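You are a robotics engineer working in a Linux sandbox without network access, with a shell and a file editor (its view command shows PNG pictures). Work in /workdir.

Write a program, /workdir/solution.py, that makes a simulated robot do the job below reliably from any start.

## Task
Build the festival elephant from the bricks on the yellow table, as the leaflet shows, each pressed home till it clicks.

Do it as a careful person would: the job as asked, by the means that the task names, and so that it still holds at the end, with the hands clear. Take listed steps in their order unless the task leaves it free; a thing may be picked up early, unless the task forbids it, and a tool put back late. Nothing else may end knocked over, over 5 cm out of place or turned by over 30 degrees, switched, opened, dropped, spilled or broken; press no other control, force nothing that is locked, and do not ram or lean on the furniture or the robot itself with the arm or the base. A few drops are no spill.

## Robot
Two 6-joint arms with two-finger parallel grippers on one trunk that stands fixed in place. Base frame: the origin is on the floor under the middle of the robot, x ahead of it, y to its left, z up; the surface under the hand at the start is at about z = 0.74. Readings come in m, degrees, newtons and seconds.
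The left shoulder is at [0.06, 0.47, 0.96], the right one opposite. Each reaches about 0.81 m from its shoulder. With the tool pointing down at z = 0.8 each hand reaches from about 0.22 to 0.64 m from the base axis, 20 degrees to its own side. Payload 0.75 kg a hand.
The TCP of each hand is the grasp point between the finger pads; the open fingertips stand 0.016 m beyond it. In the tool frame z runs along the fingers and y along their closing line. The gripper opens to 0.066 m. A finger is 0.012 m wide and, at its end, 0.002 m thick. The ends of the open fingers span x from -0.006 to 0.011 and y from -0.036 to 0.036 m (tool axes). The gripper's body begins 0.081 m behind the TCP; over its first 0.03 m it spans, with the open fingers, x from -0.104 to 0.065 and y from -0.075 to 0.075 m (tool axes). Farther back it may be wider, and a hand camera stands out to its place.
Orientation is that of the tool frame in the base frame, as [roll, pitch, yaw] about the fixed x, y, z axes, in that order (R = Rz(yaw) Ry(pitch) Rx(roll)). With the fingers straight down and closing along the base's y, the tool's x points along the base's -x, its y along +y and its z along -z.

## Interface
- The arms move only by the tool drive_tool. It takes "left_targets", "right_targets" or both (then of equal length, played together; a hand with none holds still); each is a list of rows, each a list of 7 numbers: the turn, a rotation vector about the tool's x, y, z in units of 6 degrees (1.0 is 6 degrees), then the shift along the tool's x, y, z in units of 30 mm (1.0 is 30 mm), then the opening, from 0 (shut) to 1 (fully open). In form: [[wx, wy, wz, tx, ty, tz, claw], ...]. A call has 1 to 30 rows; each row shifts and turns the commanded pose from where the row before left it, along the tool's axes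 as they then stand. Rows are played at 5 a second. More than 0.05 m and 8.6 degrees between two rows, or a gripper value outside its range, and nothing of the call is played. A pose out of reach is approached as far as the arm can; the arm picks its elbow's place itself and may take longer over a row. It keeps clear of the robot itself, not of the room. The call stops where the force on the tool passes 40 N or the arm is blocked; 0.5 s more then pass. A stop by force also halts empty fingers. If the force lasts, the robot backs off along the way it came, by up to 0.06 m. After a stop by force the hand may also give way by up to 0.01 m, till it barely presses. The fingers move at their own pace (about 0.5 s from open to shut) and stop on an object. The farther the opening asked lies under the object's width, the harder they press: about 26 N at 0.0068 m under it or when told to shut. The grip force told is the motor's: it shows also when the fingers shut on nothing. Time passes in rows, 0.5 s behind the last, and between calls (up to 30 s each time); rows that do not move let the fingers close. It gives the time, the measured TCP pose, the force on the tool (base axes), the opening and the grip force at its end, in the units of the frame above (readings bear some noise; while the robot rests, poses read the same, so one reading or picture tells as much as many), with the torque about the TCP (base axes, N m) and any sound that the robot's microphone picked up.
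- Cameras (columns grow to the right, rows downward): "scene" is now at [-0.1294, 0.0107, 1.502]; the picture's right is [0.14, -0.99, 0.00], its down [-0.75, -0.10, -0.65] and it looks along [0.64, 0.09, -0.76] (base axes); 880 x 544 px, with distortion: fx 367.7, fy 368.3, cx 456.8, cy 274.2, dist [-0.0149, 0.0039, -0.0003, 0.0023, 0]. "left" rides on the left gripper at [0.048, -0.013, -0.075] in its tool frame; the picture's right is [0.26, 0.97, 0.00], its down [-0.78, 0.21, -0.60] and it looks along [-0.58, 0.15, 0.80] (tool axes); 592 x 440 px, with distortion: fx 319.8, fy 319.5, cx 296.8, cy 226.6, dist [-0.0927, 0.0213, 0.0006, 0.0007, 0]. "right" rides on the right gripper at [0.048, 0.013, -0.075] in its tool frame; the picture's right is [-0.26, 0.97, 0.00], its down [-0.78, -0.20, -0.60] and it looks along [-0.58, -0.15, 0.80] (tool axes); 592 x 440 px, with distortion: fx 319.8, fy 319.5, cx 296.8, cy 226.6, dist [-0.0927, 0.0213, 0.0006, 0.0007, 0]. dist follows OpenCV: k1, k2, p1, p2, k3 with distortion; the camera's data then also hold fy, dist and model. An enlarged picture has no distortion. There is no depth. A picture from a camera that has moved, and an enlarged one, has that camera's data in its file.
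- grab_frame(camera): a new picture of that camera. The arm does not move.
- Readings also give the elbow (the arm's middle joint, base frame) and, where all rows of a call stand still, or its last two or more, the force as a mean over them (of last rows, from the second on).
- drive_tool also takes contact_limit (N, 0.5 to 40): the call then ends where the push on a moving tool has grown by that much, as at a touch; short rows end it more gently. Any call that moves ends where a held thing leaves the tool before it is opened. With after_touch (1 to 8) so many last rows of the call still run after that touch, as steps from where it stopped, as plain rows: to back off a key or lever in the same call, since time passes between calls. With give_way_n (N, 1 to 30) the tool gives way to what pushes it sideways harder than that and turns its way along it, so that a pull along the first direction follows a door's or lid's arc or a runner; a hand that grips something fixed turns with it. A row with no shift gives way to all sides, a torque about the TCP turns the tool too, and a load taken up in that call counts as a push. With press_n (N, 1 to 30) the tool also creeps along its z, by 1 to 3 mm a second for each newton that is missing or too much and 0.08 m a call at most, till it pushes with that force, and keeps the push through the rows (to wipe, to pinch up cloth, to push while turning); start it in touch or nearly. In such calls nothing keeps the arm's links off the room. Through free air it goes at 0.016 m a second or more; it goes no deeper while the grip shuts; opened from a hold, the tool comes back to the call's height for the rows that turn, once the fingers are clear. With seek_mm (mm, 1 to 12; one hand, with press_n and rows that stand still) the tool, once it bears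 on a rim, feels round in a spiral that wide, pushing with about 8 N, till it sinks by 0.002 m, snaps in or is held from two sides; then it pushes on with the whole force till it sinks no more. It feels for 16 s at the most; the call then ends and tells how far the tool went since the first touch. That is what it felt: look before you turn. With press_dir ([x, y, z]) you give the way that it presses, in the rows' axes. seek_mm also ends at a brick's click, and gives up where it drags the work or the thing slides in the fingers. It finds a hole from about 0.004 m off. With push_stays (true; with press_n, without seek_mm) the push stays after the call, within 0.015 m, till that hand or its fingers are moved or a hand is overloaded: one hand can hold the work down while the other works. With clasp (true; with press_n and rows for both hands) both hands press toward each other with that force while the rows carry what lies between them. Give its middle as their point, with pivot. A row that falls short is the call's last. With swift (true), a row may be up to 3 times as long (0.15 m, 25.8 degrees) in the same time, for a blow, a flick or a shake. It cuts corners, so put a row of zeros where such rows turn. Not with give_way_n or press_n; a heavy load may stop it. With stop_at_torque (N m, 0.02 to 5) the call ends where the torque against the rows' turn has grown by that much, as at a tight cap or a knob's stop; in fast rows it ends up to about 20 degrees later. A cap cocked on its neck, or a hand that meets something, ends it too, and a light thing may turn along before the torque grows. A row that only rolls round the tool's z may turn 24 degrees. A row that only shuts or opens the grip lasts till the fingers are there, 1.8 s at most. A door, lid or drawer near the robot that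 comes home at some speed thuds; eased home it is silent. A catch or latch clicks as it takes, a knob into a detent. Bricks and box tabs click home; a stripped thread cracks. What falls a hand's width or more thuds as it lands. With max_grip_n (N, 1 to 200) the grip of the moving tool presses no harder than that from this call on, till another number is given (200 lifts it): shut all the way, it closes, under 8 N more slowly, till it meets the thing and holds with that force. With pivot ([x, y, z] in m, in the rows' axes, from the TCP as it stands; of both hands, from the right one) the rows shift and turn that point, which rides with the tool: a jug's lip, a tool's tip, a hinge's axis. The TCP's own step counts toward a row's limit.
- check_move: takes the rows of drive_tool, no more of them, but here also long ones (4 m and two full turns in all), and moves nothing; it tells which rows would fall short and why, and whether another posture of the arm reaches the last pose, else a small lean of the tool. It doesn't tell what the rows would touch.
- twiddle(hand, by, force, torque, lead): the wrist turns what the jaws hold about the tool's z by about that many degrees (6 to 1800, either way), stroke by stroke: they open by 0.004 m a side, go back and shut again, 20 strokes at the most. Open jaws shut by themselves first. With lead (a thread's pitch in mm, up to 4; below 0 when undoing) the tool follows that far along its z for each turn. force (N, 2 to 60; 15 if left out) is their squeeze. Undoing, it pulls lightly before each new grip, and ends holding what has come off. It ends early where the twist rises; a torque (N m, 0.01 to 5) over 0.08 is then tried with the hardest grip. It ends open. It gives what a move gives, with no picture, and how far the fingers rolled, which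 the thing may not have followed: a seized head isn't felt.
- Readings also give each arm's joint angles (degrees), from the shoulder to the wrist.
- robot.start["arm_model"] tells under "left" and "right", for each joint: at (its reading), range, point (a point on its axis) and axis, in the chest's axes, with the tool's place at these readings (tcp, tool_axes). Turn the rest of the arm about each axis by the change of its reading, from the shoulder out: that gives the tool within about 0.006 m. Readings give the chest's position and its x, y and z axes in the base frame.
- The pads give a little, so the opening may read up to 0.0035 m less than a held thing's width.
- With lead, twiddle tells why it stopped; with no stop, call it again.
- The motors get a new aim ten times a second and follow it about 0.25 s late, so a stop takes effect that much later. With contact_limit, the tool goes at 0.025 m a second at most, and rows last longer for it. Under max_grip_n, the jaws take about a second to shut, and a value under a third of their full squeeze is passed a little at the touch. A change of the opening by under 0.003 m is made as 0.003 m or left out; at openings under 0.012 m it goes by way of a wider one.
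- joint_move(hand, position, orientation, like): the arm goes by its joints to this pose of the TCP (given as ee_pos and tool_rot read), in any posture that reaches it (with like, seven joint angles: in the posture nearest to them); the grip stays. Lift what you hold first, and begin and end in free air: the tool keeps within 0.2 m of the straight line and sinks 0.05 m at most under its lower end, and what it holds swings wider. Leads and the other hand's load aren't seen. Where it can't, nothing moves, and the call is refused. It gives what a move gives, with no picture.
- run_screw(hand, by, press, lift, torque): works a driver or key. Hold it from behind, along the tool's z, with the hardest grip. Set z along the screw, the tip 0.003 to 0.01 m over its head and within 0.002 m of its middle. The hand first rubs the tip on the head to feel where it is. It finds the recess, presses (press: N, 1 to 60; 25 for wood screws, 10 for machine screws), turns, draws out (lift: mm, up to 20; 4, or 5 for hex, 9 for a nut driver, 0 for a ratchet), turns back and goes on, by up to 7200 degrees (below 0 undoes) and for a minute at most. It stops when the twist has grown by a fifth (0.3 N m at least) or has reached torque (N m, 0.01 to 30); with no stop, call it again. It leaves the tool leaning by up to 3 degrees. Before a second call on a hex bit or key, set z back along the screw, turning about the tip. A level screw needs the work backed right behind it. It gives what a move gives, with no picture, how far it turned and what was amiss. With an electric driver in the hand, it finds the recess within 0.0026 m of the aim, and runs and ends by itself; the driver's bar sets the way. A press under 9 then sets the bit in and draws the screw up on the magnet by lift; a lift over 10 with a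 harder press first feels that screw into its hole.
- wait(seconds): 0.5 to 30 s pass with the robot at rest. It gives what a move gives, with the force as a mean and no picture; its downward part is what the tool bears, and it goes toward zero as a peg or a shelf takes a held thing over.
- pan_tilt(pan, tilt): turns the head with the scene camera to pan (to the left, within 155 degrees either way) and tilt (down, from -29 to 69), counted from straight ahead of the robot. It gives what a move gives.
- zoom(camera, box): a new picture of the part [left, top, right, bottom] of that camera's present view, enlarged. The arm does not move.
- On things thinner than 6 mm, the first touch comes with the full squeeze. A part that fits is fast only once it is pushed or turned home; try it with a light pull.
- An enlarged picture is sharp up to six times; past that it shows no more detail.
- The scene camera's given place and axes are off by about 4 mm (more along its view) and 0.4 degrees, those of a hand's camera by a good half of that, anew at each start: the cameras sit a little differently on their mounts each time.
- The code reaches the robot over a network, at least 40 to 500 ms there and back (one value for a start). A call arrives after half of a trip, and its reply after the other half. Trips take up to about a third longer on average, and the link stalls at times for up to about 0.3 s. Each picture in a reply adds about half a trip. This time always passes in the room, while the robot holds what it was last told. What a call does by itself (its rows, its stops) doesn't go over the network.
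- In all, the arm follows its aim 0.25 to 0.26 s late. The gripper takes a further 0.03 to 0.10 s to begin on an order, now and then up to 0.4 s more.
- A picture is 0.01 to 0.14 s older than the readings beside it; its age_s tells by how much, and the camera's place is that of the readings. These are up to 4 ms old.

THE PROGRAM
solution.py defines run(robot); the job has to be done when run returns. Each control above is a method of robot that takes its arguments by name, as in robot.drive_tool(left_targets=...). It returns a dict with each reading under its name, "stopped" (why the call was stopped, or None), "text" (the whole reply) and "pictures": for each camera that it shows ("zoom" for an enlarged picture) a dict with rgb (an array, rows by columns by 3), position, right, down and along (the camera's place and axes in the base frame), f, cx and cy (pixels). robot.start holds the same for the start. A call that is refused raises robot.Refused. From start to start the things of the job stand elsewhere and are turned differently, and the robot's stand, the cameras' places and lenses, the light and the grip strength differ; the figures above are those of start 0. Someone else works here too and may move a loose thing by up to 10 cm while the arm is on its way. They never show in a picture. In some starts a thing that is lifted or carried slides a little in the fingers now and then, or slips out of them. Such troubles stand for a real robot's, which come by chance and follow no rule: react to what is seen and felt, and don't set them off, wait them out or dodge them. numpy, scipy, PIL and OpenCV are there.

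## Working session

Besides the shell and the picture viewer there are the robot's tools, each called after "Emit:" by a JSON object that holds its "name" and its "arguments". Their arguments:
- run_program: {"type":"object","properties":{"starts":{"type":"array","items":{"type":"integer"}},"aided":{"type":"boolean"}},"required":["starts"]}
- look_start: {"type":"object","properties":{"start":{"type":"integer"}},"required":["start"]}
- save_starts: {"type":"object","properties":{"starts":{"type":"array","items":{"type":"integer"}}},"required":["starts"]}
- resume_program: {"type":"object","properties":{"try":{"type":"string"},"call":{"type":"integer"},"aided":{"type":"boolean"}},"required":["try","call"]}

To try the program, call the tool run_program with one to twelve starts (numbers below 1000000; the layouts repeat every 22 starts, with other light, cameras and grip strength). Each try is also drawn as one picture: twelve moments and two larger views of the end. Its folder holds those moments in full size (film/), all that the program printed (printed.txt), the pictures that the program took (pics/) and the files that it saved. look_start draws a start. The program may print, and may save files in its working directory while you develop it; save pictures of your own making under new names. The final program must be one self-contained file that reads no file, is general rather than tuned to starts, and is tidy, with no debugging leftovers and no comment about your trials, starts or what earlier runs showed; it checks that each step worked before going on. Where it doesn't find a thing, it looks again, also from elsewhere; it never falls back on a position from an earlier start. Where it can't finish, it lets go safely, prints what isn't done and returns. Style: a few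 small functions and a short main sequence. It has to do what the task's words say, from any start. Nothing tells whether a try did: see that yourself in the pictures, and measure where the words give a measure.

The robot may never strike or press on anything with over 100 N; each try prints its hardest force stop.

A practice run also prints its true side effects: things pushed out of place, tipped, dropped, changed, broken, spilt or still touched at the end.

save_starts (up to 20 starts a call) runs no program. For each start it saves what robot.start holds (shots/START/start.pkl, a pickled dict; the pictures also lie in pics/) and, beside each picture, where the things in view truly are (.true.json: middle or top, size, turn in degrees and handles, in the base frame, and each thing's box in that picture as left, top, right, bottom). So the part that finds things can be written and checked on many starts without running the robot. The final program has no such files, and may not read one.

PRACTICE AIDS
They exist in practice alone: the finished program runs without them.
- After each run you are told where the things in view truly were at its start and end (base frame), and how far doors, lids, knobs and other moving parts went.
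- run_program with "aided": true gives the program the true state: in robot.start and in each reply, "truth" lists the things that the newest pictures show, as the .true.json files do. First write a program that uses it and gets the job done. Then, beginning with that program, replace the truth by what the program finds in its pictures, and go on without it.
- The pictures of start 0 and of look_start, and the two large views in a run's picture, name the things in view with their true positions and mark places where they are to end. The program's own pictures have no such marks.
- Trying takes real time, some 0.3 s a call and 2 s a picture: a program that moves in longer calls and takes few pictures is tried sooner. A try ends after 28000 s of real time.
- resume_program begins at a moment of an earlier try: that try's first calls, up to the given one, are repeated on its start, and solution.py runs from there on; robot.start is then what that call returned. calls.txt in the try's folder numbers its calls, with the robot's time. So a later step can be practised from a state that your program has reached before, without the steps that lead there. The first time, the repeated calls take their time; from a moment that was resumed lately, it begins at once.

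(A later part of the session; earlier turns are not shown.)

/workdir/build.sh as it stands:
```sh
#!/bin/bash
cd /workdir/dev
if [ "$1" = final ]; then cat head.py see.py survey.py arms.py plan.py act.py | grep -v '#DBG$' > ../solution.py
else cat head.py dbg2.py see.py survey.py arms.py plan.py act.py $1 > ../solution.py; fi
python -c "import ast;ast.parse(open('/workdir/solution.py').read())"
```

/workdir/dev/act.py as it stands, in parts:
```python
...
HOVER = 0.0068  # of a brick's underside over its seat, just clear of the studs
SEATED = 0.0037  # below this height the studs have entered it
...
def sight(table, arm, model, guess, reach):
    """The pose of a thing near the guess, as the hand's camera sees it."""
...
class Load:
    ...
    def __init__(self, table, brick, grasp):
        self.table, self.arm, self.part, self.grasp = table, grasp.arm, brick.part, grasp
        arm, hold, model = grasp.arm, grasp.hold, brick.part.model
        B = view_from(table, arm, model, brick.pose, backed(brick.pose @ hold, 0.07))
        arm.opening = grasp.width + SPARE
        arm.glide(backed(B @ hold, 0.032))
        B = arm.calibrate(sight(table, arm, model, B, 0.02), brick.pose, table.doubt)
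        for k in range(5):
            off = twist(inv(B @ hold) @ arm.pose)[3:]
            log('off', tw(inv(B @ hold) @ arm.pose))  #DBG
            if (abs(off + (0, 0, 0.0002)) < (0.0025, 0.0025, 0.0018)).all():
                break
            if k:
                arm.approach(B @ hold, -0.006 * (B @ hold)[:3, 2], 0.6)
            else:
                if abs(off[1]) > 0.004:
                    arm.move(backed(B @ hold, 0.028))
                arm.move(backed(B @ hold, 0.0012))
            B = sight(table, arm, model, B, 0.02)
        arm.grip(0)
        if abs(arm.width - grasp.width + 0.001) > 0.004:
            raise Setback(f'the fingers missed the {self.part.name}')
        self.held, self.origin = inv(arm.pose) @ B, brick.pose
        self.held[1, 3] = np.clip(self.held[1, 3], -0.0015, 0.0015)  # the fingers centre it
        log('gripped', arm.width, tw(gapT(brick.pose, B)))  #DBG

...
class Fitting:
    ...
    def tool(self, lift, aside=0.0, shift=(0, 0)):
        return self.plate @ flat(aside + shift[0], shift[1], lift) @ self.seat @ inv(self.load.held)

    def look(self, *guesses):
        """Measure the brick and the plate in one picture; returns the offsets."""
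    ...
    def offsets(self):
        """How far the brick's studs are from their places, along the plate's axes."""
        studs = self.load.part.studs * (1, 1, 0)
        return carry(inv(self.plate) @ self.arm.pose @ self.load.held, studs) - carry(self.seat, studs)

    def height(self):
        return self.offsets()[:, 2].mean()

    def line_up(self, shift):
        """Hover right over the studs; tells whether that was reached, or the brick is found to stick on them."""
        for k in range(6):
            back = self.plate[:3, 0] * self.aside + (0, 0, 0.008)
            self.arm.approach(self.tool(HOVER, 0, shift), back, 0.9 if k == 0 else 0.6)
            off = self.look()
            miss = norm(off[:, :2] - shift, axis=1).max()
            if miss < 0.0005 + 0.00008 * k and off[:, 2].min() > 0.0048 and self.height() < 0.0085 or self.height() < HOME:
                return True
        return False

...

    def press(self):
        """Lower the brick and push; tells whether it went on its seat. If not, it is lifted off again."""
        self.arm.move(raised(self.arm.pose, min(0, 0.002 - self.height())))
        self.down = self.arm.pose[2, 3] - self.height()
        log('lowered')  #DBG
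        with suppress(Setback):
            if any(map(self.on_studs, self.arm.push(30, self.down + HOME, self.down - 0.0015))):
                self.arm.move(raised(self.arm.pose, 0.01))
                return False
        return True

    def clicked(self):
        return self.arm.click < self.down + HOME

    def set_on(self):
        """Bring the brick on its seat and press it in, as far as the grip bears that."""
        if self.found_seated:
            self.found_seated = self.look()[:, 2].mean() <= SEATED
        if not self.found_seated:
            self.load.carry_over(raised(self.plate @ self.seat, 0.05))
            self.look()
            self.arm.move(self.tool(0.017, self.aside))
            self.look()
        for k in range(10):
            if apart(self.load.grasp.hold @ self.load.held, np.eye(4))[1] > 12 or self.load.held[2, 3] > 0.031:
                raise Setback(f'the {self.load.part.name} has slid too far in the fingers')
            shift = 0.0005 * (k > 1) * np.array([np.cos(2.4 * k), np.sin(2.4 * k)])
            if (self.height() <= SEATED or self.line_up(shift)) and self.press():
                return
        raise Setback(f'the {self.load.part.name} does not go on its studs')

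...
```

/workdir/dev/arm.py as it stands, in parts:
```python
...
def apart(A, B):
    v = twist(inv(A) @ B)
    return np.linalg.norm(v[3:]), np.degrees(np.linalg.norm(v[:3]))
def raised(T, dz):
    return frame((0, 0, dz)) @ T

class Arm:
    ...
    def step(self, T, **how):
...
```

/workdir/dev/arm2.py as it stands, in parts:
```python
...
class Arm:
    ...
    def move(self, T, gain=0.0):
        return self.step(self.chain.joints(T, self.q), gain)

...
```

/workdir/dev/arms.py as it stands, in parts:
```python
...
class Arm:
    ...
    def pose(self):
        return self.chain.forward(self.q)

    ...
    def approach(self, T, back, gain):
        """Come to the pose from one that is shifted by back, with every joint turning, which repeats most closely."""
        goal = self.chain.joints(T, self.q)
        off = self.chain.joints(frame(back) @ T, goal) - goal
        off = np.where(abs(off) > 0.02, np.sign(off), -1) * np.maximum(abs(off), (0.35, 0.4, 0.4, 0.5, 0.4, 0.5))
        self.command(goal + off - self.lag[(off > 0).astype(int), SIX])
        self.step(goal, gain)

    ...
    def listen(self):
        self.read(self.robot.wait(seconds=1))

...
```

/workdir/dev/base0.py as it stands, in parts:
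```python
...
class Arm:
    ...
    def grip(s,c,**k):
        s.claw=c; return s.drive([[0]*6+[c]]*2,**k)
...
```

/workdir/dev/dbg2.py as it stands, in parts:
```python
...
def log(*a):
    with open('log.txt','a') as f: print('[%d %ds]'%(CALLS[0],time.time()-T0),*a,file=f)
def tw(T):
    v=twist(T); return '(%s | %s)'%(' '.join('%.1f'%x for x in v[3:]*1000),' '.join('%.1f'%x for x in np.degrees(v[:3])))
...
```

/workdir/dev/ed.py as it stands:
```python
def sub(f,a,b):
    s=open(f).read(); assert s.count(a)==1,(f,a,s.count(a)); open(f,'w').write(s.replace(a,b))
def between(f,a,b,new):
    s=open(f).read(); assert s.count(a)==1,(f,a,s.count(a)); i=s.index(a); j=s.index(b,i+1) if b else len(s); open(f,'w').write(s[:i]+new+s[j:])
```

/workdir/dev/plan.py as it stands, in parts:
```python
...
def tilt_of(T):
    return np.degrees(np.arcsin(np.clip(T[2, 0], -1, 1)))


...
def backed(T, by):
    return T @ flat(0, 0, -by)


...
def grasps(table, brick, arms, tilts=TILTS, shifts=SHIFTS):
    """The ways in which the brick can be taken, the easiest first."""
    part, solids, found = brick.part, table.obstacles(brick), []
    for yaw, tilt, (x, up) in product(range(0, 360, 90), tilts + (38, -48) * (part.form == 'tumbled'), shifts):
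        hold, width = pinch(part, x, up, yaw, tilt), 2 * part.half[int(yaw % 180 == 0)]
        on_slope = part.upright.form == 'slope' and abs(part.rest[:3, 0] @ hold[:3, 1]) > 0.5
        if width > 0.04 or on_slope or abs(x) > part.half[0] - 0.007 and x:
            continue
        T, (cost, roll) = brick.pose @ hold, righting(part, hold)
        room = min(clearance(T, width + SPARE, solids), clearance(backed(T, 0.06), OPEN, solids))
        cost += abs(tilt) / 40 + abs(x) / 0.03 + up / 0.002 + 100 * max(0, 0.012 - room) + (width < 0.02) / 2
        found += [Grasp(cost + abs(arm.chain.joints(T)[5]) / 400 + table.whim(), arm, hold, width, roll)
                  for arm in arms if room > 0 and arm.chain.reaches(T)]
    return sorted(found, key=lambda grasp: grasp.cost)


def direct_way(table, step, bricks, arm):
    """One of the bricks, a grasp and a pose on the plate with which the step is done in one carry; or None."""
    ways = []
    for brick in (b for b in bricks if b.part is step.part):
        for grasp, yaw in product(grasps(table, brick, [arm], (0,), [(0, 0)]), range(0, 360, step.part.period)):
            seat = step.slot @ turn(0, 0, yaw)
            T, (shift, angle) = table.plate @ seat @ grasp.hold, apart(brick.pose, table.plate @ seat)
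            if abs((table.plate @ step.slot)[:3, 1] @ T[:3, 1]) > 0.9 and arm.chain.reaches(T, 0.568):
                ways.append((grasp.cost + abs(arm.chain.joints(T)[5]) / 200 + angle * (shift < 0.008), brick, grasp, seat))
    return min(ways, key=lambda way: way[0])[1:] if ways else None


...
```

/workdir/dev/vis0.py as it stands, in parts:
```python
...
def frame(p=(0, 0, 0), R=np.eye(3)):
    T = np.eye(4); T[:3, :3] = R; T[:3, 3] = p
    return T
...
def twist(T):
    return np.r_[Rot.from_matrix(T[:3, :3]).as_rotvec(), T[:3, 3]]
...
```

```bash
cd /workdir && grep -n "PUT 4" -A12 runs/053_start444/log.txt | cut -c1-150 | head -42; python - <<'E'
import glob,re,collections
c=collections.Counter(); ex=[]
for f in glob.glob('/workdir/runs/05[123]*/log.txt')+glob.glob('/workdir/runs/03[69]*/log.txt'):
    offs=[]
    for l in open(f):
        t=l.split('] ',1)[-1]
        if t.startswith(('PUT','RELAY')): offs=[]; head=t[:50].strip()
        if t.startswith('off'): offs.append(t[4:].split('|')[0].strip('( '))
        if t.startswith('gripped'):
            c[len(offs)]+=1
            if len(offs)>2: ex.append((f.split('/')[3],head,offs[1:]))
print(c)
for e in ex: print(*e)
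E
```

```text
132:[314 561s] PUT 4 grey 1x2 left [0.32  0.416]
133-[317 569s] sight grey 1x2 0.73 (0.5 2.5 0.6 | 4.5 0.1 -0.6)
134-[319 573s] sight grey 1x2 0.73 (-0.1 -1.7 -0.6 | -3.9 1.3 -0.1)
135-[319 573s]   bias [ 0.7  0.4 -0.7 -2.1  1.2 -0. ] [ 2.5 -0.6 -1. ]
136-[319 573s] off (-3.0 -0.2 -33.7 | -0.8 4.3 -0.3)
137-[321 575s] sight grey 1x2 0.75 (0.2 -0.6 -0.3 | -0.4 -1.0 0.2)
138-[321 575s] off (0.5 0.9 -2.1 | 0.7 0.5 0.3)
139-[324 579s] sight grey 1x2 0.73 (0.3 0.5 -0.5 | 0.1 -0.2 0.2)
140-[324 579s] off (2.5 9.7 -10.7 | -1.7 0.2 0.8)
141-[326 582s] !! the left hand was stopped: stopped (left hand): the force on the tool passed its limit at 50 N (the readings are from after the stop
142-[340 598s] SURVEY 4 plate q 0.85 [0.396 0.273] 6 [] unknown []
143-[342 604s] sight green plate 0.76 (-0.8 -0.5 -0.3 | -0.0 0.0 0.1)
144:[342 604s] PUT 4 grey 1x2 left [0.315 0.415]
145-[345 609s] sight grey 1x2 0.73 (0.3 2.4 0.5 | 4.7 -0.1 -0.3)
146-[347 615s] sight grey 1x2 0.72 (-0.3 -1.9 -1.2 | -3.7 1.1 -0.2)
147-[347 615s] off (-0.5 -0.8 -34.6 | -0.6 4.0 -0.3)
148-[349 617s] sight grey 1x2 0.75 (0.2 0.2 0.7 | -0.2 -0.1 -0.1)
149-[349 617s] off (-0.8 -2.4 1.7 | 0.5 0.2 -0.4)
150-[351 619s] !! the left hand was stopped: stopped (left hand): the force on the tool passed its limit at 43 N (the readings are from after the stop
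151-[365 635s] SURVEY 4 plate q 0.84 [0.396 0.273] 6 [] unknown []
152-[367 641s] sight green plate 0.76 (-0.6 -0.4 0.2 | -0.1 0.0 0.1)
153:[367 641s] PUT 4 grey 1x2 left [0.311 0.416]
154-[370 646s] sight grey 1x2 0.78 (0.7 1.2 0.4 | -0.5 -0.8 -0.2)
155-[372 648s] sight grey 1x2 0.78 (-0.1 -0.2 -0.2 | 0.4 -0.5 -0.3)
156-[372 648s]   bias [ 0.7  0.4 -0.6 -2.1  1.1  0. ] [ 2.8 -1.  -0.9]
157-[372 648s] off (0.2 -1.7 -33.1 | -0.3 0.7 -0.4)
158-[374 654s] sight grey 1x2 0.73 (-0.7 0.5 0.0 | 0.4 0.7 0.3)
159-[374 654s] off (0.7 2.1 1.0 | 0.7 0.6 0.5)
160-[375 656s] gripped 0.0306 (-0.3 1.4 0.2 | 0.3 -0.6 -0.2)
161-[378 666s] first (-0.5 -0.8 0.4 | -0.0 0.4 0.1)
162-[378 666s]   q 0.78 0.75 (-2.0 5.1 49.5 | 0.7 1.3 -0.7) H (1.4 0.2 0.9 | 0.5 0.8 -0.0) F [-2.2  1.3  0.5]
163-[380 670s]   q 0.78 0.79 (-0.7 -3.4 13.0 | -0.5 -0.4 0.2) H (1.3 0.1 1.5 | 0.4 0.4 -0.0) F [ 1.2 -0.3  0.1]
164-[383 674s]   q 0.79 0.80 (0.3 -2.2 4.3 | -0.5 0.2 -0.0) H (1.3 0.1 1.5 | 0.4 0.4 -0.1) F [-0.3  0.6  7. ]
165-[386 678s]   q 0.77 0.80 (1.0 -1.4 5.3 | -0.2 -0.0 -0.3) H (1.3 0.1 1.5 | 0.4 0.4 -0.1) F [0.9 0.1 2. ]
Counter({2: 674, 3: 61, 4: 56, 5: 22})
052_start70 RELAY grey 2x2 [ 0.638 -0.114] roll 0 right t-37 [ ['4.1 -7.0 4.0', '4.9 -7.2 4.3', '2.8 -6.4 4.4', '2.8 -6.4 4.3']
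052_start70 RELAY grey 2x6 [0.611 0.115] roll 0 left t-37 [0.3 ['1.4 1.4 1.9', '2.5 -0.2 1.7', '1.8 0.9 1.4']
052_start70 RELAY red 2x4 [ 0.515 -0.073] roll 0 right t-10 [0 ['3.8 -3.9 2.8', '2.4 -5.3 3.7', '4.1 -7.3 3.2', '2.2 -6.9 3.9']
052_start70 PUT 5 red 2x4 left [0.334 0.002] ['1.8 -1.8 3.3', '0.1 -1.4 3.8', '0.0 -1.3 1.4']
052_start70 PUT 7 pink 2x4 left [0.488 0.133] ['0.9 1.0 2.2', '0.7 2.1 4.1', '0.6 1.0 1.9', '0.9 -0.3 1.2']
052_start70 PUT 8 grey slope left [0.515 0.195] ['-0.3 -2.4 2.2', '-0.8 -0.6 2.1', '-1.0 -0.5 1.3']
052_start70 RELAY orange round [0.218 0.003] roll 0 right t20 ['2.5 -6.9 2.9', '2.8 -6.7 4.5', '2.7 -6.3 3.3', '2.9 -6.7 3.9']
052_start70 PUT 10 orange round left [0.293 0.012] ['0.7 -0.3 1.6', '0.3 -0.0 1.7', '0.4 -0.6 0.9']
053_start449 RELAY grey slope [0.414 0.32 ] roll 0 left t0 [0.3 ['-0.0 -0.3 -2.2', '-0.2 0.2 -0.2']
053_start449 RELAY grey 2x2 [ 0.567 -0.225] roll 0 right t0 [0. ['2.5 -0.8 1.4', '1.1 -1.2 2.0', '0.2 -0.3 1.0']
053_start449 RELAY blue 2x2 [0.688 0.441] roll 0 left t-20 [0.6 ['2.3 2.3 1.9', '2.3 -0.3 2.0', '1.8 0.2 1.5']
051_start280 RELAY grey 2x2 [0.296 0.237] roll 0 left t0 [0.298 ['0.0 0.8 -2.2', '-0.7 -0.3 -0.4']
051_start280 RELAY grey slope [0.343 0.45 ] roll 0 left t0 [0.2 ['-0.2 -0.1 -2.1', '-0.8 -0.1 -0.4']
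051_start280 RELAY tumbled grey 1x2 [ 0.37  -0.026] roll 89 lef ['1.8 -3.0 -0.2', '2.8 -0.4 0.2', '1.0 -1.4 1.5']
051_start280 RELAY red 2x4 [0.675 0.178] roll 0 left t-37 [ 0.4 ['2.1 -2.7 1.1', '2.0 -0.8 1.5']
051_start280 RELAY tumbled blue 2x2 [ 0.449 -0.197] roll 80 rig ['-1.1 -0.7 3.4', '-1.2 -0.7 1.3']
051_start280 RELAY tumbled blue 2x2 [ 0.571 -0.308] roll 65 rig ['-0.1 2.2 2.2', '-0.7 2.0 3.0', '-0.1 1.1 0.8']
051_start290 RELAY grey 2x6 [0.612 0.107] roll 0 left t-37 [0.3 ['1.7 2.1 2.1', '2.3 0.1 1.8', '1.2 0.8 1.1']
051_start290 PUT 2 grey 2x6 left [0.346 0.098] ['-0.8 0.3 -2.1', '-0.0 -0.5 -0.9']
053_start451 RELAY grey 2x2 [ 0.578 -0.171] roll 0 right t-10 [ ['2.7 -0.3 0.3', '1.1 -0.5 1.7', '0.5 0.3 0.1']
053_start451 PUT 2 grey 2x6 left [0.399 0.414] ['0.0 0.5 -2.0', '-0.7 0.4 0.1']
053_start451 RELAY pink 2x4 [ 0.3   -0.068] roll 0 right t0 [0. ['0.6 -1.2 -2.0', '-0.6 -0.4 -0.1']
053_start451 RELAY grey slope [0.493 0.065] roll 0 left t-10 [0 ['2.4 0.4 1.7', '1.2 -0.4 2.8', '0.3 -1.7 1.5']
053_start451 PUT 8 grey slope left [0.412 0.069] ['0.9 2.8 0.5', '1.0 0.6 2.4', '0.3 0.1 1.1']
053_start451 RELAY orange round [0.526 0.138] roll 0 left t-10 ['3.3 2.0 2.1', '2.7 -0.1 3.0', '0.5 0.7 1.0']
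051_start89 RELAY tumbled grey 2x2 [ 0.522 -0.372] roll 89 rig ['0.8 0.9 4.2', '2.4 1.4 2.9', '0.2 0.4 0.8']
051_start89 RELAY tumbled grey 2x2 [ 0.441 -0.522] roll 80 rig ['-0.2 -0.8 -2.2', '-0.5 0.3 0.0']
051_start299 RELAY pink 2x4 [ 0.363 -0.201] roll 0 right t0 [ 0 ['-1.8 -1.5 -2.1', '-1.3 -7.2 -9.0', '0.4 0.1 1.4']
051_start299 RELAY grey 2x2 [ 0.714 -0.227] roll 0 right t-37 [ ['7.1 0.6 4.0', '6.0 0.6 4.7', '2.2 -0.6 2.6', '0.2 -0.1 1.5']
051_start299 RELAY grey slope [0.614 0.231] roll 0 left t-30 [ ['-1.0 2.6 1.1', '2.1 1.0 1.3']
051_start299 PUT 9 blue 2x2 right [0.33  0.003] ['1.0 -1.5 1.6', '-0.1 -0.7 2.0', '-0.1 -0.2 1.1']
053_start441 PUT 4 grey 1x2 right [ 0.494 -0.215] ['2.7 2.2 -2.6', '1.5 1.0 -0.8']
053_start447 PUT 7 pink 2x4 left [0.358 0.384] ['-2.7 1.4 -1.8', '-2.8 0.2 -1.1', '-1.3 -0.8 -0.5']
051_start223 RELAY grey 2x6 [0.517 0.128] roll 0 left t10 [0.39 ['-0.6 2.0 2.1', '-0.6 2.2 3.3', '-0.9 3.9 2.5', '0.4 -1.3 1.7']
051_start223 RELAY tumbled grey slope [0.488 0.205] roll 84 lef ['0.2 0.2 1.8', '-0.4 -0.0 2.7', '-0.6 1.0 3.1', '0.5 -1.2 -2.0']
051_start223 PUT 5 red 2x4 left [0.331 0.007] ['-0.1 -1.9 2.6', '0.5 -1.2 2.7', '-0.3 -0.9 2.1', '-0.1 -0.4 0.7']
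051_start223 RELAY grey slope [0.584 0.206] roll 0 left t-20 [0 ['0.0 0.5 1.7', '0.8 0.5 2.3', '-0.5 -0.2 1.4']
051_start223 PUT 9 blue 2x2 left [0.591 0.316] ['0.6 2.3 2.6', '1.4 0.1 3.2', '0.4 -0.1 -0.2']
051_start223 RELAY orange round [0.55 0.01] roll 0 left t-37 [0 ['3.5 0.1 1.7', '3.9 -0.5 1.6', '1.6 1.3 1.4']
051_start223 PUT 10 orange round left [0.448 0.08 ] ['-1.0 1.8 2.0', '0.7 0.1 3.4', '0.3 -0.9 -1.5']
051_start223 RELAY orange round [0.488 0.09 ] roll 0 left t-20 ['-3.6 -0.6 -2.5', '-3.5 -2.0 -0.7', '-1.0 -0.4 -0.2']
053_start446 RELAY pink 2x4 [ 0.405 -0.251] roll 0 right t-10 [ ['-0.9 -1.2 -2.3', '-1.3 -1.3 -1.2']
053_start446 PUT 10 orange round left [ 0.316 -0.014] ['1.9 1.6 3.1', '0.1 0.3 2.2', '0.3 -0.1 1.1']
053_start445 RELAY grey slope [0.321 0.25 ] roll 0 left t0 [0.2 ['-0.1 -0.2 -2.0', '0.1 -1.0 -0.6']
053_start445 RELAY grey 2x2 [0.629 0.227] roll 0 left t-20 [0.5 ['2.9 -0.9 0.9', '2.9 -0.6 2.0', '-0.8 0.6 -0.2']
053_start445 PUT 3 grey slope left [0.299 0.357] ['-0.9 0.2 -2.1', '-0.7 -1.5 -0.6']
053_start445 RELAY pink 2x4 [ 0.636 -0.106] roll 0 right t-37 [ ['1.9 2.8 1.5', '2.5 0.4 2.0', '0.4 -0.0 0.7']
052_start39 RELAY grey 2x6 [0.521 0.054] roll 0 left t-20 [0.3 ['2.6 1.6 1.7', '1.6 1.2 2.7', '1.1 0.8 1.1']
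052_start39 RELAY orange round [ 0.541 -0.01 ] roll 0 left t-3 ['2.8 0.5 1.4', '3.3 1.4 2.2', '1.1 0.3 0.9']
053_start450 PUT 0 grey 2x2 right [ 0.33  -0.327] ['-1.2 -1.0 -2.2', '-1.2 -0.5 -0.6']
053_start450 RELAY grey 2x2 [ 0.573 -0.17 ] roll 0 right t-10 [ ['2.9 0.4 1.4', '2.0 0.3 1.8', '1.6 -0.8 2.1', '-0.3 0.8 -0.3']
052_start23 PUT 3 grey slope right [ 0.409 -0.042] ['-0.7 -0.9 1.6', '0.1 -0.3 -0.3']
052_start23 PUT 9 blue 2x2 right [ 0.378 -0.025] ['0.0 -2.6 1.0', '0.6 -0.7 2.8', '0.4 0.1 -0.1']
053_start448 PUT 5 red 2x4 left [0.397 0.056] ['0.7 -1.7 1.8', '0.4 -1.9 3.1', '0.3 -0.9 2.4', '0.7 -0.8 1.4']
053_start448 RELAY pink 2x4 [ 0.453 -0.151] roll 0 right t20 [0 ['0.5 -0.0 3.0', '-0.4 0.5 1.7', '0.5 -0.1 3.8', '0.5 0.3 -0.4']
051_start294 RELAY grey slope [0.472 0.171] roll 0 left t0 [0.5 ['2.7 0.0 0.8', '-0.2 -0.8 0.1']
051_start294 PUT 4 grey 1x2 left [0.53  0.213] ['-3.0 -1.0 3.8', '-1.1 -0.6 2.1', '-0.2 -0.5 0.2']
051_start294 RELAY red 2x4 [ 0.395 -0.313] roll 0 right t0 [ 0. ['0.8 0.1 -2.3', '0.5 -0.1 0.3']
051_start294 PUT 5 red 2x4 left [0.429 0.458] ['-0.5 0.5 -2.1', '-0.8 -1.0 -0.7']
051_start294 RELAY orange round [ 0.511 -0.128] roll 0 right t0 ['1.4 1.3 1.6', '-0.6 -0.3 -3.0', '1.5 0.1 2.6', '2.1 -0.8 2.7']
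053_start442 RELAY grey 2x2 [0.599 0.137] roll 0 left t-20 [ 0. ['2.8 0.1 1.5', '2.2 -0.9 1.6', '1.2 -0.5 0.8']
053_start442 PUT 2 grey 2x6 right [ 0.313 -0.042] ['-0.8 -0.7 -2.3', '0.3 0.1 -0.1']
053_start442 RELAY grey 1x2 [0.356 0.414] roll 0 left t0 [0.314 ['-1.0 0.9 -2.6', '-0.9 2.0 -1.2']
053_start442 RELAY grey 2x4 [0.475 0.068] roll 0 left t0 [ 0.34 ['1.0 1.9 2.2', '2.2 1.1 3.0', '0.9 -0.5 -0.7']
053_start440 RELAY grey 2x2 [ 0.578 -0.104] roll 0 right t-30 [ ['1.3 0.4 1.6', '1.2 -0.1 1.6']
053_start440 RELAY grey 2x4 [ 0.435 -0.159] roll 0 right t20 [0 ['-0.8 1.1 -2.0', '-0.9 0.6 0.3']
053_start440 RELAY grey slope [0.596 0.157] roll 0 left t-30 [0 ['1.2 -2.9 3.0', '2.9 -1.5 3.2', '1.3 0.3 0.8']
053_start440 PUT 8 grey slope left [0.479 0.336] ['0.4 0.2 -2.3', '1.9 1.5 -2.3', '0.6 0.8 -0.5']
053_start443 RELAY grey 2x6 [0.522 0.127] roll 0 left t20 [0.34 ['0.1 1.7 1.7', '-0.0 -0.4 1.9', '-0.5 -0.3 -0.4']
053_start443 PUT 5 red 2x4 left [0.331 0.004] ['2.4 -3.0 3.3', '-0.9 -0.2 -1.9']
053_start443 RELAY pink 2x4 [ 0.288 -0.297] roll 0 right t0 [0. ['-0.8 0.6 -2.1', '0.0 1.2 -0.8']
053_start443 PUT 7 pink 2x4 left [0.315 0.005] ['0.4 -0.6 1.8', '-0.2 -0.3 1.4']
053_start443 PUT 9 blue 2x2 left [0.594 0.311] ['1.4 1.1 2.8', '0.9 -0.2 -1.2']
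051_start237 RELAY grey 2x2 [ 0.447 -0.003] roll 0 right t-20 [ ['2.9 -0.3 0.6', '0.6 -0.3 1.1']
051_start237 RELAY grey 2x6 [0.524 0.071] roll 0 left t-20 [0.3 ['2.1 1.8 1.8', '1.8 0.6 2.4', '0.4 1.2 1.4']
051_start237 PUT 3 grey slope left [0.494 0.309] ['2.5 0.2 0.9', '0.1 0.4 0.8']
051_start237 PUT 6 grey 2x4 left [0.393 0.038] ['1.5 -1.1 2.1', '0.6 -0.7 2.4', '-0.7 -0.8 1.3']
051_start237 PUT 7 pink 2x4 left [ 0.314 -0.011] ['2.2 -1.6 2.2', '-0.0 -1.4 1.8', '0.3 -0.3 1.1']
051_start237 RELAY orange round [0.544 0.006] roll 0 left t-30 ['3.9 -0.8 3.2', '2.7 1.2 3.3', '1.7 -0.2 1.4']
051_start237 PUT 10 orange round left [0.455 0.099] ['1.9 -1.8 1.7', '-0.9 -0.1 0.5']
053_start444 PUT 6 grey 2x4 left [0.378 0.308] ['-0.8 1.4 -3.2', '-0.9 2.0 -1.6']
053_start444 PUT 10 orange round left [0.297 0.004] ['2.4 -0.7 3.1', '0.9 0.7 1.9', '0.5 0.0 0.8']
036_start8 RELAY grey 2x4 [ 0.319 -0.148] roll 0 right t0 [0. ['0.1 1.3 -2.3', '-0.3 0.1 -0.2']
036_start8 RELAY orange round [ 0.516 -0.142] roll 0 right t0 ['2.2 1.9 3.6', '0.5 0.7 2.5', '0.5 0.8 1.3']
039_start16 RELAY grey slope [0.348 0.452] roll 0 left t0 [0.3 ['-0.3 0.1 -2.4', '-0.8 -0.2 -0.5']
039_start16 RELAY red 2x4 [0.685 0.181] roll 0 left t-37 [ 0.3 ['2.0 0.4 1.8', '3.2 -0.1 2.2', '-0.7 -1.7 0.5']
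039_start16 RELAY blue 2x2 [0.617 0.377] roll 0 left t0 [0.33 ['2.8 1.9 2.0', '0.3 0.7 -0.5']
039_start15 PUT 0 grey 2x2 right [ 0.262 -0.351] ['1.1 0.0 -3.8', '1.3 -0.6 -0.8']
039_start15 RELAY grey 2x4 [ 0.237 -0.185] roll 0 right t20 [ ['-0.4 1.9 -2.7', '-0.6 -0.3 -0.3']
039_start15 PUT 9 blue 2x2 right [ 0.35  -0.011] ['1.1 -0.2 2.0', '1.4 1.2 2.6', '0.3 0.1 2.0', '0.6 0.3 0.8']
039_start9 RELAY grey slope [0.407 0.318] roll 0 left t0 [0.3 ['-0.8 0.3 -3.1', '-0.8 -0.2 -0.9']
039_start9 PUT 2 grey 2x6 left [0.299 0.275] ['-1.1 -0.5 -2.6', '-1.1 -1.3 -0.8']
039_start9 PUT 3 grey slope left [0.349 0.371] ['-0.4 -0.8 -2.9', '-1.1 -0.4 -1.4']
039_start9 RELAY grey slope [ 0.571 -0.029] roll 0 right t-37 ['2.9 0.0 1.4', '1.2 1.3 1.4']
039_start9 RELAY blue 2x2 [0.677 0.436] roll 0 left t-20 [0.5 ['3.4 0.7 1.8', '2.7 -0.8 1.9', '0.4 -0.7 1.1']
039_start17 RELAY grey 2x6 [0.514 0.08 ] roll 0 left t-20 [0.3 ['1.1 1.8 2.1', '2.1 0.4 2.3', '1.4 -0.4 1.5']
039_start17 PUT 6 grey 2x4 left [0.384 0.056] ['0.4 -2.2 3.3', '-0.1 -1.7 2.6', '0.1 -1.0 1.5']
039_start17 PUT 9 blue 2x2 left [0.56  0.281] ['1.3 2.1 2.0', '2.1 -0.7 2.9', '1.9 0.6 2.0', '0.8 0.2 1.4']
039_start17 RELAY orange round [0.533 0.015] roll 0 left t-30 ['3.0 -0.7 2.5', '2.9 -0.3 2.6', '1.3 -0.1 0.8']
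036_start6 PUT 0 grey 2x2 left [0.414 0.34 ] ['-0.6 0.1 -2.1', '0.0 -0.4 0.3']
036_start6 RELAY grey slope [ 0.515 -0.045] roll 0 right t-30 ['-0.6 -2.0 2.1', '0.2 -0.7 1.3']
036_start6 PUT 4 grey 1x2 left [0.258 0.18 ] ['-0.8 -0.1 -2.4', '-0.4 0.2 -1.1']
036_start6 PUT 10 orange round left [ 0.312 -0.012] ['0.5 1.0 1.8', '0.7 0.2 1.8', '1.3 -0.6 1.0']
036_start6 RELAY tumbled orange round [ 0.307 -0.008] roll 70 ['0.8 5.4 0.8', '0.3 0.9 2.7', '-0.3 0.8 0.8']
039_start19 RELAY grey 2x2 [ 0.496 -0.3  ] roll 0 right t-10 [ ['-0.2 0.6 -2.1', '-0.8 1.1 -0.7']
039_start19 RELAY grey slope [0.598 0.149] roll 0 left t-30 [0 ['2.7 1.7 1.5', '2.9 0.2 2.4', '1.1 0.9 0.4']
039_start19 PUT 9 blue 2x2 left [0.556 0.351] ['2.2 1.6 1.7', '1.6 0.0 2.8', '1.1 0.2 2.0', '-0.4 0.7 0.2']
039_start10 PUT 0 grey 2x2 right [ 0.329 -0.346] ['-1.3 -0.4 -2.2', '-1.2 -0.0 -0.7']
039_start10 PUT 7 pink 2x4 right [ 0.344 -0.217] ['0.7 1.4 -2.1', '0.2 0.8 -0.4']
039_start14 PUT 3 grey slope right [ 0.313 -0.013] ['-1.3 -2.8 1.9', '-0.4 -1.0 1.6', '-0.3 -0.3 0.5']
039_start14 PUT 4 grey 1x2 right [ 0.425 -0.211] ['-0.0 -1.3 -2.0', '0.3 -0.8 -0.1']
039_start14 PUT 10 orange round right [ 0.296 -0.348] ['-0.4 0.5 -2.5', '-1.7 -0.5 0.0']
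036_start4 PUT 0 grey 2x2 left [0.596 0.407] ['3.0 -0.0 2.5', '0.8 -0.4 1.5']
036_start4 RELAY grey 2x2 [ 0.623 -0.119] roll 0 right t-30 [ ['3.5 -4.9 2.4', '3.3 -4.5 3.1', '2.5 -5.0 3.4', '0.9 -4.3 2.5']
036_start4 RELAY red 2x4 [ 0.519 -0.08 ] roll 0 right t-10 [0 ['3.4 -2.1 1.5', '2.3 -4.2 2.0', '2.3 -5.0 2.6', '2.2 -3.9 2.7']
036_start4 PUT 5 red 2x4 left [ 0.345 -0.   ] ['-1.2 2.9 -2.0', '-0.2 -1.6 2.5', '0.3 -1.6 1.9', '0.0 -0.6 1.2']
036_start4 PUT 7 pink 2x4 left [0.49  0.125] ['1.3 2.2 2.6', '0.4 0.2 -1.1']
036_start4 PUT 8 grey slope left [0.516 0.186] ['-0.5 -1.4 2.0', '-0.1 -1.0 3.1', '-1.4 -0.3 1.6', '-0.4 -0.1 0.2']
036_start4 PUT 9 blue 2x2 left [0.546 0.254] ['0.8 -1.5 1.6', '1.4 -0.6 2.4', '0.1 -0.7 1.7', '0.7 -0.6 0.2']
036_start7 RELAY blue 2x2 [0.324 0.291] roll 0 left t0 [0.298 ['-0.2 0.8 -2.2', '-1.3 -0.7 -0.6']
036_start7 PUT 1 grey 2x2 left [0.275 0.085] ['-1.3 -0.6 -2.3', '-0.5 -0.9 -0.5']
036_start7 RELAY grey 2x6 [0.677 0.302] roll 0 left t-20 [0.5 ['2.9 0.4 0.2', '0.7 0.4 1.0']
036_start7 PUT 3 grey slope left [0.464 0.43 ] ['-1.0 0.4 -2.1', '-0.8 0.0 -0.4']
036_start7 PUT 7 pink 2x4 left [0.378 0.42 ] ['-1.0 -0.0 -2.6', '-2.2 -0.7 -1.2']
036_start0 PUT 3 grey slope left [0.427 0.426] ['0.0 -0.5 -2.5', '-0.4 -0.4 -0.8']
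036_start0 RELAY pink 2x4 [ 0.375 -0.049] roll 0 left t-20 [0 ['2.9 -0.8 0.4', '2.1 -2.1 1.5']
036_start0 RELAY grey slope [0.611 0.16 ] roll 0 left t-37 [0 ['1.7 -1.9 2.7', '2.2 -0.9 2.6', '2.0 -0.7 1.2']
036_start5 PUT 1 grey 2x2 left [0.329 0.002] ['1.8 0.0 1.7', '1.9 -0.7 2.2', '-0.6 -0.5 -3.1', '1.1 0.7 2.2']
036_start5 PUT 8 grey slope left [0.564 0.225] ['1.1 -3.3 4.6', '-0.8 -1.4 3.8', '-0.1 -1.2 3.0', '-0.4 -1.1 2.9']
036_start5 PUT 9 blue 2x2 left [0.459 0.119] ['1.3 0.7 2.6', '1.3 -1.0 3.1', '0.4 0.0 1.2']
036_start5 RELAY orange round [ 0.55  -0.236] roll 0 right t0 ['2.4 0.6 2.1', '0.8 -0.2 1.3']
036_start5 PUT 10 orange round left [0.328 0.004] ['1.1 0.8 2.3', '1.8 0.4 2.3', '0.3 -0.3 1.2']
039_start13 RELAY grey 2x6 [0.522 0.021] roll 0 right t-37 [ 0 ['1.0 -0.3 1.6', '1.9 0.9 2.3', '0.1 0.2 1.0']
039_start13 PUT 9 blue 2x2 right [0.329 0.002] ['1.3 -0.1 1.7', '0.9 0.2 1.8', '0.3 0.3 1.2']
036_start2 RELAY grey 2x2 [0.612 0.143] roll 0 left t-20 [ 0. ['3.3 -0.2 0.8', '2.0 1.1 1.3']
036_start2 RELAY grey 1x2 [0.368 0.426] roll 0 left t0 [0.314 ['-1.4 0.6 -2.2', '-1.1 0.6 -0.9']
036_start2 RELAY blue 2x2 [0.638 0.258] roll 0 left t-10 [ 0. ['1.9 0.0 1.6', '-0.6 0.3 0.5']
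036_start2 PUT 9 blue 2x2 right [ 0.393 -0.028] ['0.9 -0.5 1.6', '1.0 -0.6 2.3', '0.6 -0.1 0.6']
036_start2 RELAY orange round [0.561 0.057] roll 0 left t-30 ['2.6 0.3 1.1', '1.5 -0.8 2.2', '2.0 1.4 0.3']
```

```bash
cd /workdir/dev && cat > /tmp/e90.py <<'E'
from ed import *
between('act.py',"""        for k in range(5):
            off = twist""","""        arm.grip(0)
        if abs(arm.width""",'''        lead = np.array([0, 0, -0.0012])
        for _ in range(5):
            off = twist(inv(B @ hold) @ arm.pose)[3:]
            log('off', tw(inv(B @ hold) @ arm.pose))  #DBG
            if (abs(off + (0, 0, 0.0006)) < (0.0025, 0.003, 0.0023)).all():
                break
            if off[2] > -0.006:
                lead = np.clip(lead - 0.7 * off, -0.004, 0.004)
            elif abs(off[1]) > 0.004:
                arm.move(backed(B @ hold, 0.028))
            arm.move(B @ hold @ frame(lead))
            B = sight(table, arm, model, B, 0.02)
''')
between('act.py',"    def line_up(self, shift):","    def press(self):",'''    def entered(self):
        """Whether the studs have entered the brick."""
        miss, slant = norm(self.offsets()[:, :2], axis=1).max(), apart(self.tool(0), self.arm.pose)[1]
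        return self.height() <= SEATED and slant < 4 and miss < (0.002 if self.height() < 0.003 else 0.0008)

    def line_up(self, shift):
        """Hover right over the studs; tells whether that was reached, or the brick is found to stick on them."""
        for k in range(6):
            back, plate = self.plate[:3, 0] * self.aside + (0, 0, 0.008), self.plate
            self.arm.approach(self.tool(HOVER, 0, shift), back, 0.9 if k == 0 else 0.6)
            off = self.look()
            if self.entered():  # the plate may hang on it
                self.plate = raised(self.plate, min(0, ((plate - self.plate) @ self.seat)[2, 3]))
                return True
            miss = norm(off[:, :2] - shift, axis=1).max()
            if miss < 0.0005 + 0.00008 * k and off[:, 2].min() > 0.0048 and self.height() < 0.0085:
                return True
        return False

    def on_studs(self, force):
        """Whether the pushed brick stands on the studs. A picture would swallow a click, so it has to be at rest first."""
        if self.height() > 0.002:
            self.arm.listen()
        if self.height() <= 0.002 or self.clicked():
            return False
        miss = norm(self.look()[:, :2], axis=1).max()
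        return not self.entered() and (force > 10 or miss > 0.0008)

''')
sub('act.py',"""            self.found_seated = self.look()[:, 2].mean() <= SEATED
""","""            self.look()
            self.found_seated = self.entered()
""")
sub('act.py',"if (self.height() <= SEATED or self.line_up(shift))","if (self.entered() or self.line_up(shift))")
sub('plan.py',"cost += abs(tilt) / 40 +","cost += abs(tilt_of(T)) / 40 +")
sub('plan.py',"for brick in (b for b in bricks if b.part is step.part):","for brick in (b for b in bricks if b.part is step.part and b.pose[2, 2] > 0.99):")
E
PYTHONPATH=. python /tmp/e90.py && cd .. && ./build.sh && grep -n "6 2x4\|PUT 6" -A32 runs/053_start444/log.txt | cut -c1-140 | sed -n '8,34p'
```

```text
223-[520 936s] first (-0.9 -0.3 0.7 | -0.5 -0.5 0.2)
224-[520 936s]   q 0.79 0.72 (0.3 -1.6 52.9 | 0.4 -1.0 -0.4) H (-1.4 0.2 2.2 | 0.5 0.2 -0.1) F [ 1.4 -2.1 -1.4]
225-[522 946s]   q 0.85 0.79 (7.9 -0.7 17.7 | -0.4 0.1 -0.2) H (-1.4 0.2 2.2 | 0.5 0.2 -0.1) F [ 0.7 -0.3  0.3]
226-[525 950s]   q 0.83 0.81 (-0.0 -0.8 7.4 | -0.1 -0.1 0.2) H (-1.4 0.2 2.2 | 0.5 0.2 -0.1) F [-2.   1.5  0.3]
227-[528 954s]   q 0.82 0.81 (-0.0 -0.6 6.2 | -0.5 -0.1 -0.4) H (-1.4 0.2 2.2 | 0.5 0.2 -0.1) F [-2.3  2.   0.2]
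228-[531 960s]   q 0.83 0.81 (-0.1 0.3 7.1 | 0.2 0.0 0.0) H (-1.4 0.2 2.2 | 0.5 0.2 -0.1) F [-1.3  1.2  1. ]
229-[532 962s] lowered
230-[533 964s] press 7 [-0.5  0.6 16.9] 5.8
231-[535 969s]   q 0.82 0.80 (-0.2 -0.5 4.6 | -0.2 0.1 -0.0) H (-1.4 0.2 2.2 | 0.5 0.2 -0.1) F [-1.1  1.8 14.9]
232-[536 972s] press 13 [ 0.  -1.3 18.5] 5.7
233-[538 978s]   q 0.83 0.81 (-0.1 -0.5 4.5 | -0.2 0.2 -0.1) H (-1.4 0.2 2.2 | 0.5 0.2 -0.1) F [ 0.9  0.1 17.9]
234-[542 992s]   q 0.81 0.81 (0.1 -0.1 3.0 | -0.3 0.1 0.2) H (-1.5 -0.1 2.4 | -0.0 0.4 0.1) F [-1.9  0.5 -0.8]
235-[545 1005s]   q 0.81 0.81 (0.1 -0.1 3.0 | -0.3 0.1 0.2) H (-1.5 -0.1 2.4 | -0.0 0.4 0.1) F [-1.8  1.  -0.4]
236-[548 1019s]   q 0.82 0.82 (0.0 -0.1 3.0 | -0.3 0.1 0.2) H (-1.5 -0.1 2.4 | -0.0 0.4 0.1) F [-2.1 -0.5  0.1]
237-[551 1027s]   q 0.82 0.82 (0.0 -0.1 3.0 | -0.3 0.1 0.2) H (-1.5 -0.1 2.4 | -0.0 0.4 0.1) F [-2.5  0.6 -0.4]
238-[554 1038s]   q 0.82 0.82 (0.0 -0.1 3.0 | -0.3 0.1 0.2) H (-1.5 -0.1 2.4 | -0.0 0.4 0.1) F [-1.7  0.1 -0.1]
239-[557 1050s]   q 0.82 0.82 (0.0 -0.1 3.0 | -0.3 0.2 0.2) H (-1.5 -0.1 2.4 | -0.0 0.4 0.1) F [-1.6  1.9 -0.6]
240-[558 1054s] lowered
241-[559 1055s] press 7 [-0.3  0.2  0.2] -1.8
242-[560 1056s] press 13 [ 0.6  0.  -0.1] -5.9
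243-[561 1057s] press 19 [ 0.8  0.3 -0.5] -10.3
244-[562 1059s] press 25 [ 1.5 -0.1  1.7] -13.7
245-[563 1061s] press 31 [0.3 0.3 2.1] -16.7
246-[564 1062s] press 37 [ 2.6  0.5 10.2] -17.9
247-[565 1064s] press 43 [ 4.1 -0.6 14. ] -19.2
248-[566 1066s] press 49 [ 4.3 -1.4 18.1] -19.4
--
```

```bash
cd /workdir && cd dev && timeout 550 python sim.py 1 4 2>&1 | tail -4 | cut -c1-200; cd .. && ./build.sh && tail -8 solution.py; df -h /workdir | tail -1
```

```text
1 OK 16 1s 
4 OK 17 1s TUG-40
    print('Not done: ' + '; '.join(faults) if faults else 'The elephant is built.')


def run(robot):
    robot = Spy(robot)  #DBG
    arms = [Arm(robot, hand) for hand in ('left', 'right')]
    robot.pan_tilt(pan=0, tilt=52)
    report(robot, arms, build(robot, arms))
/dev/vda        252G  2.7G   79G   4% /
```

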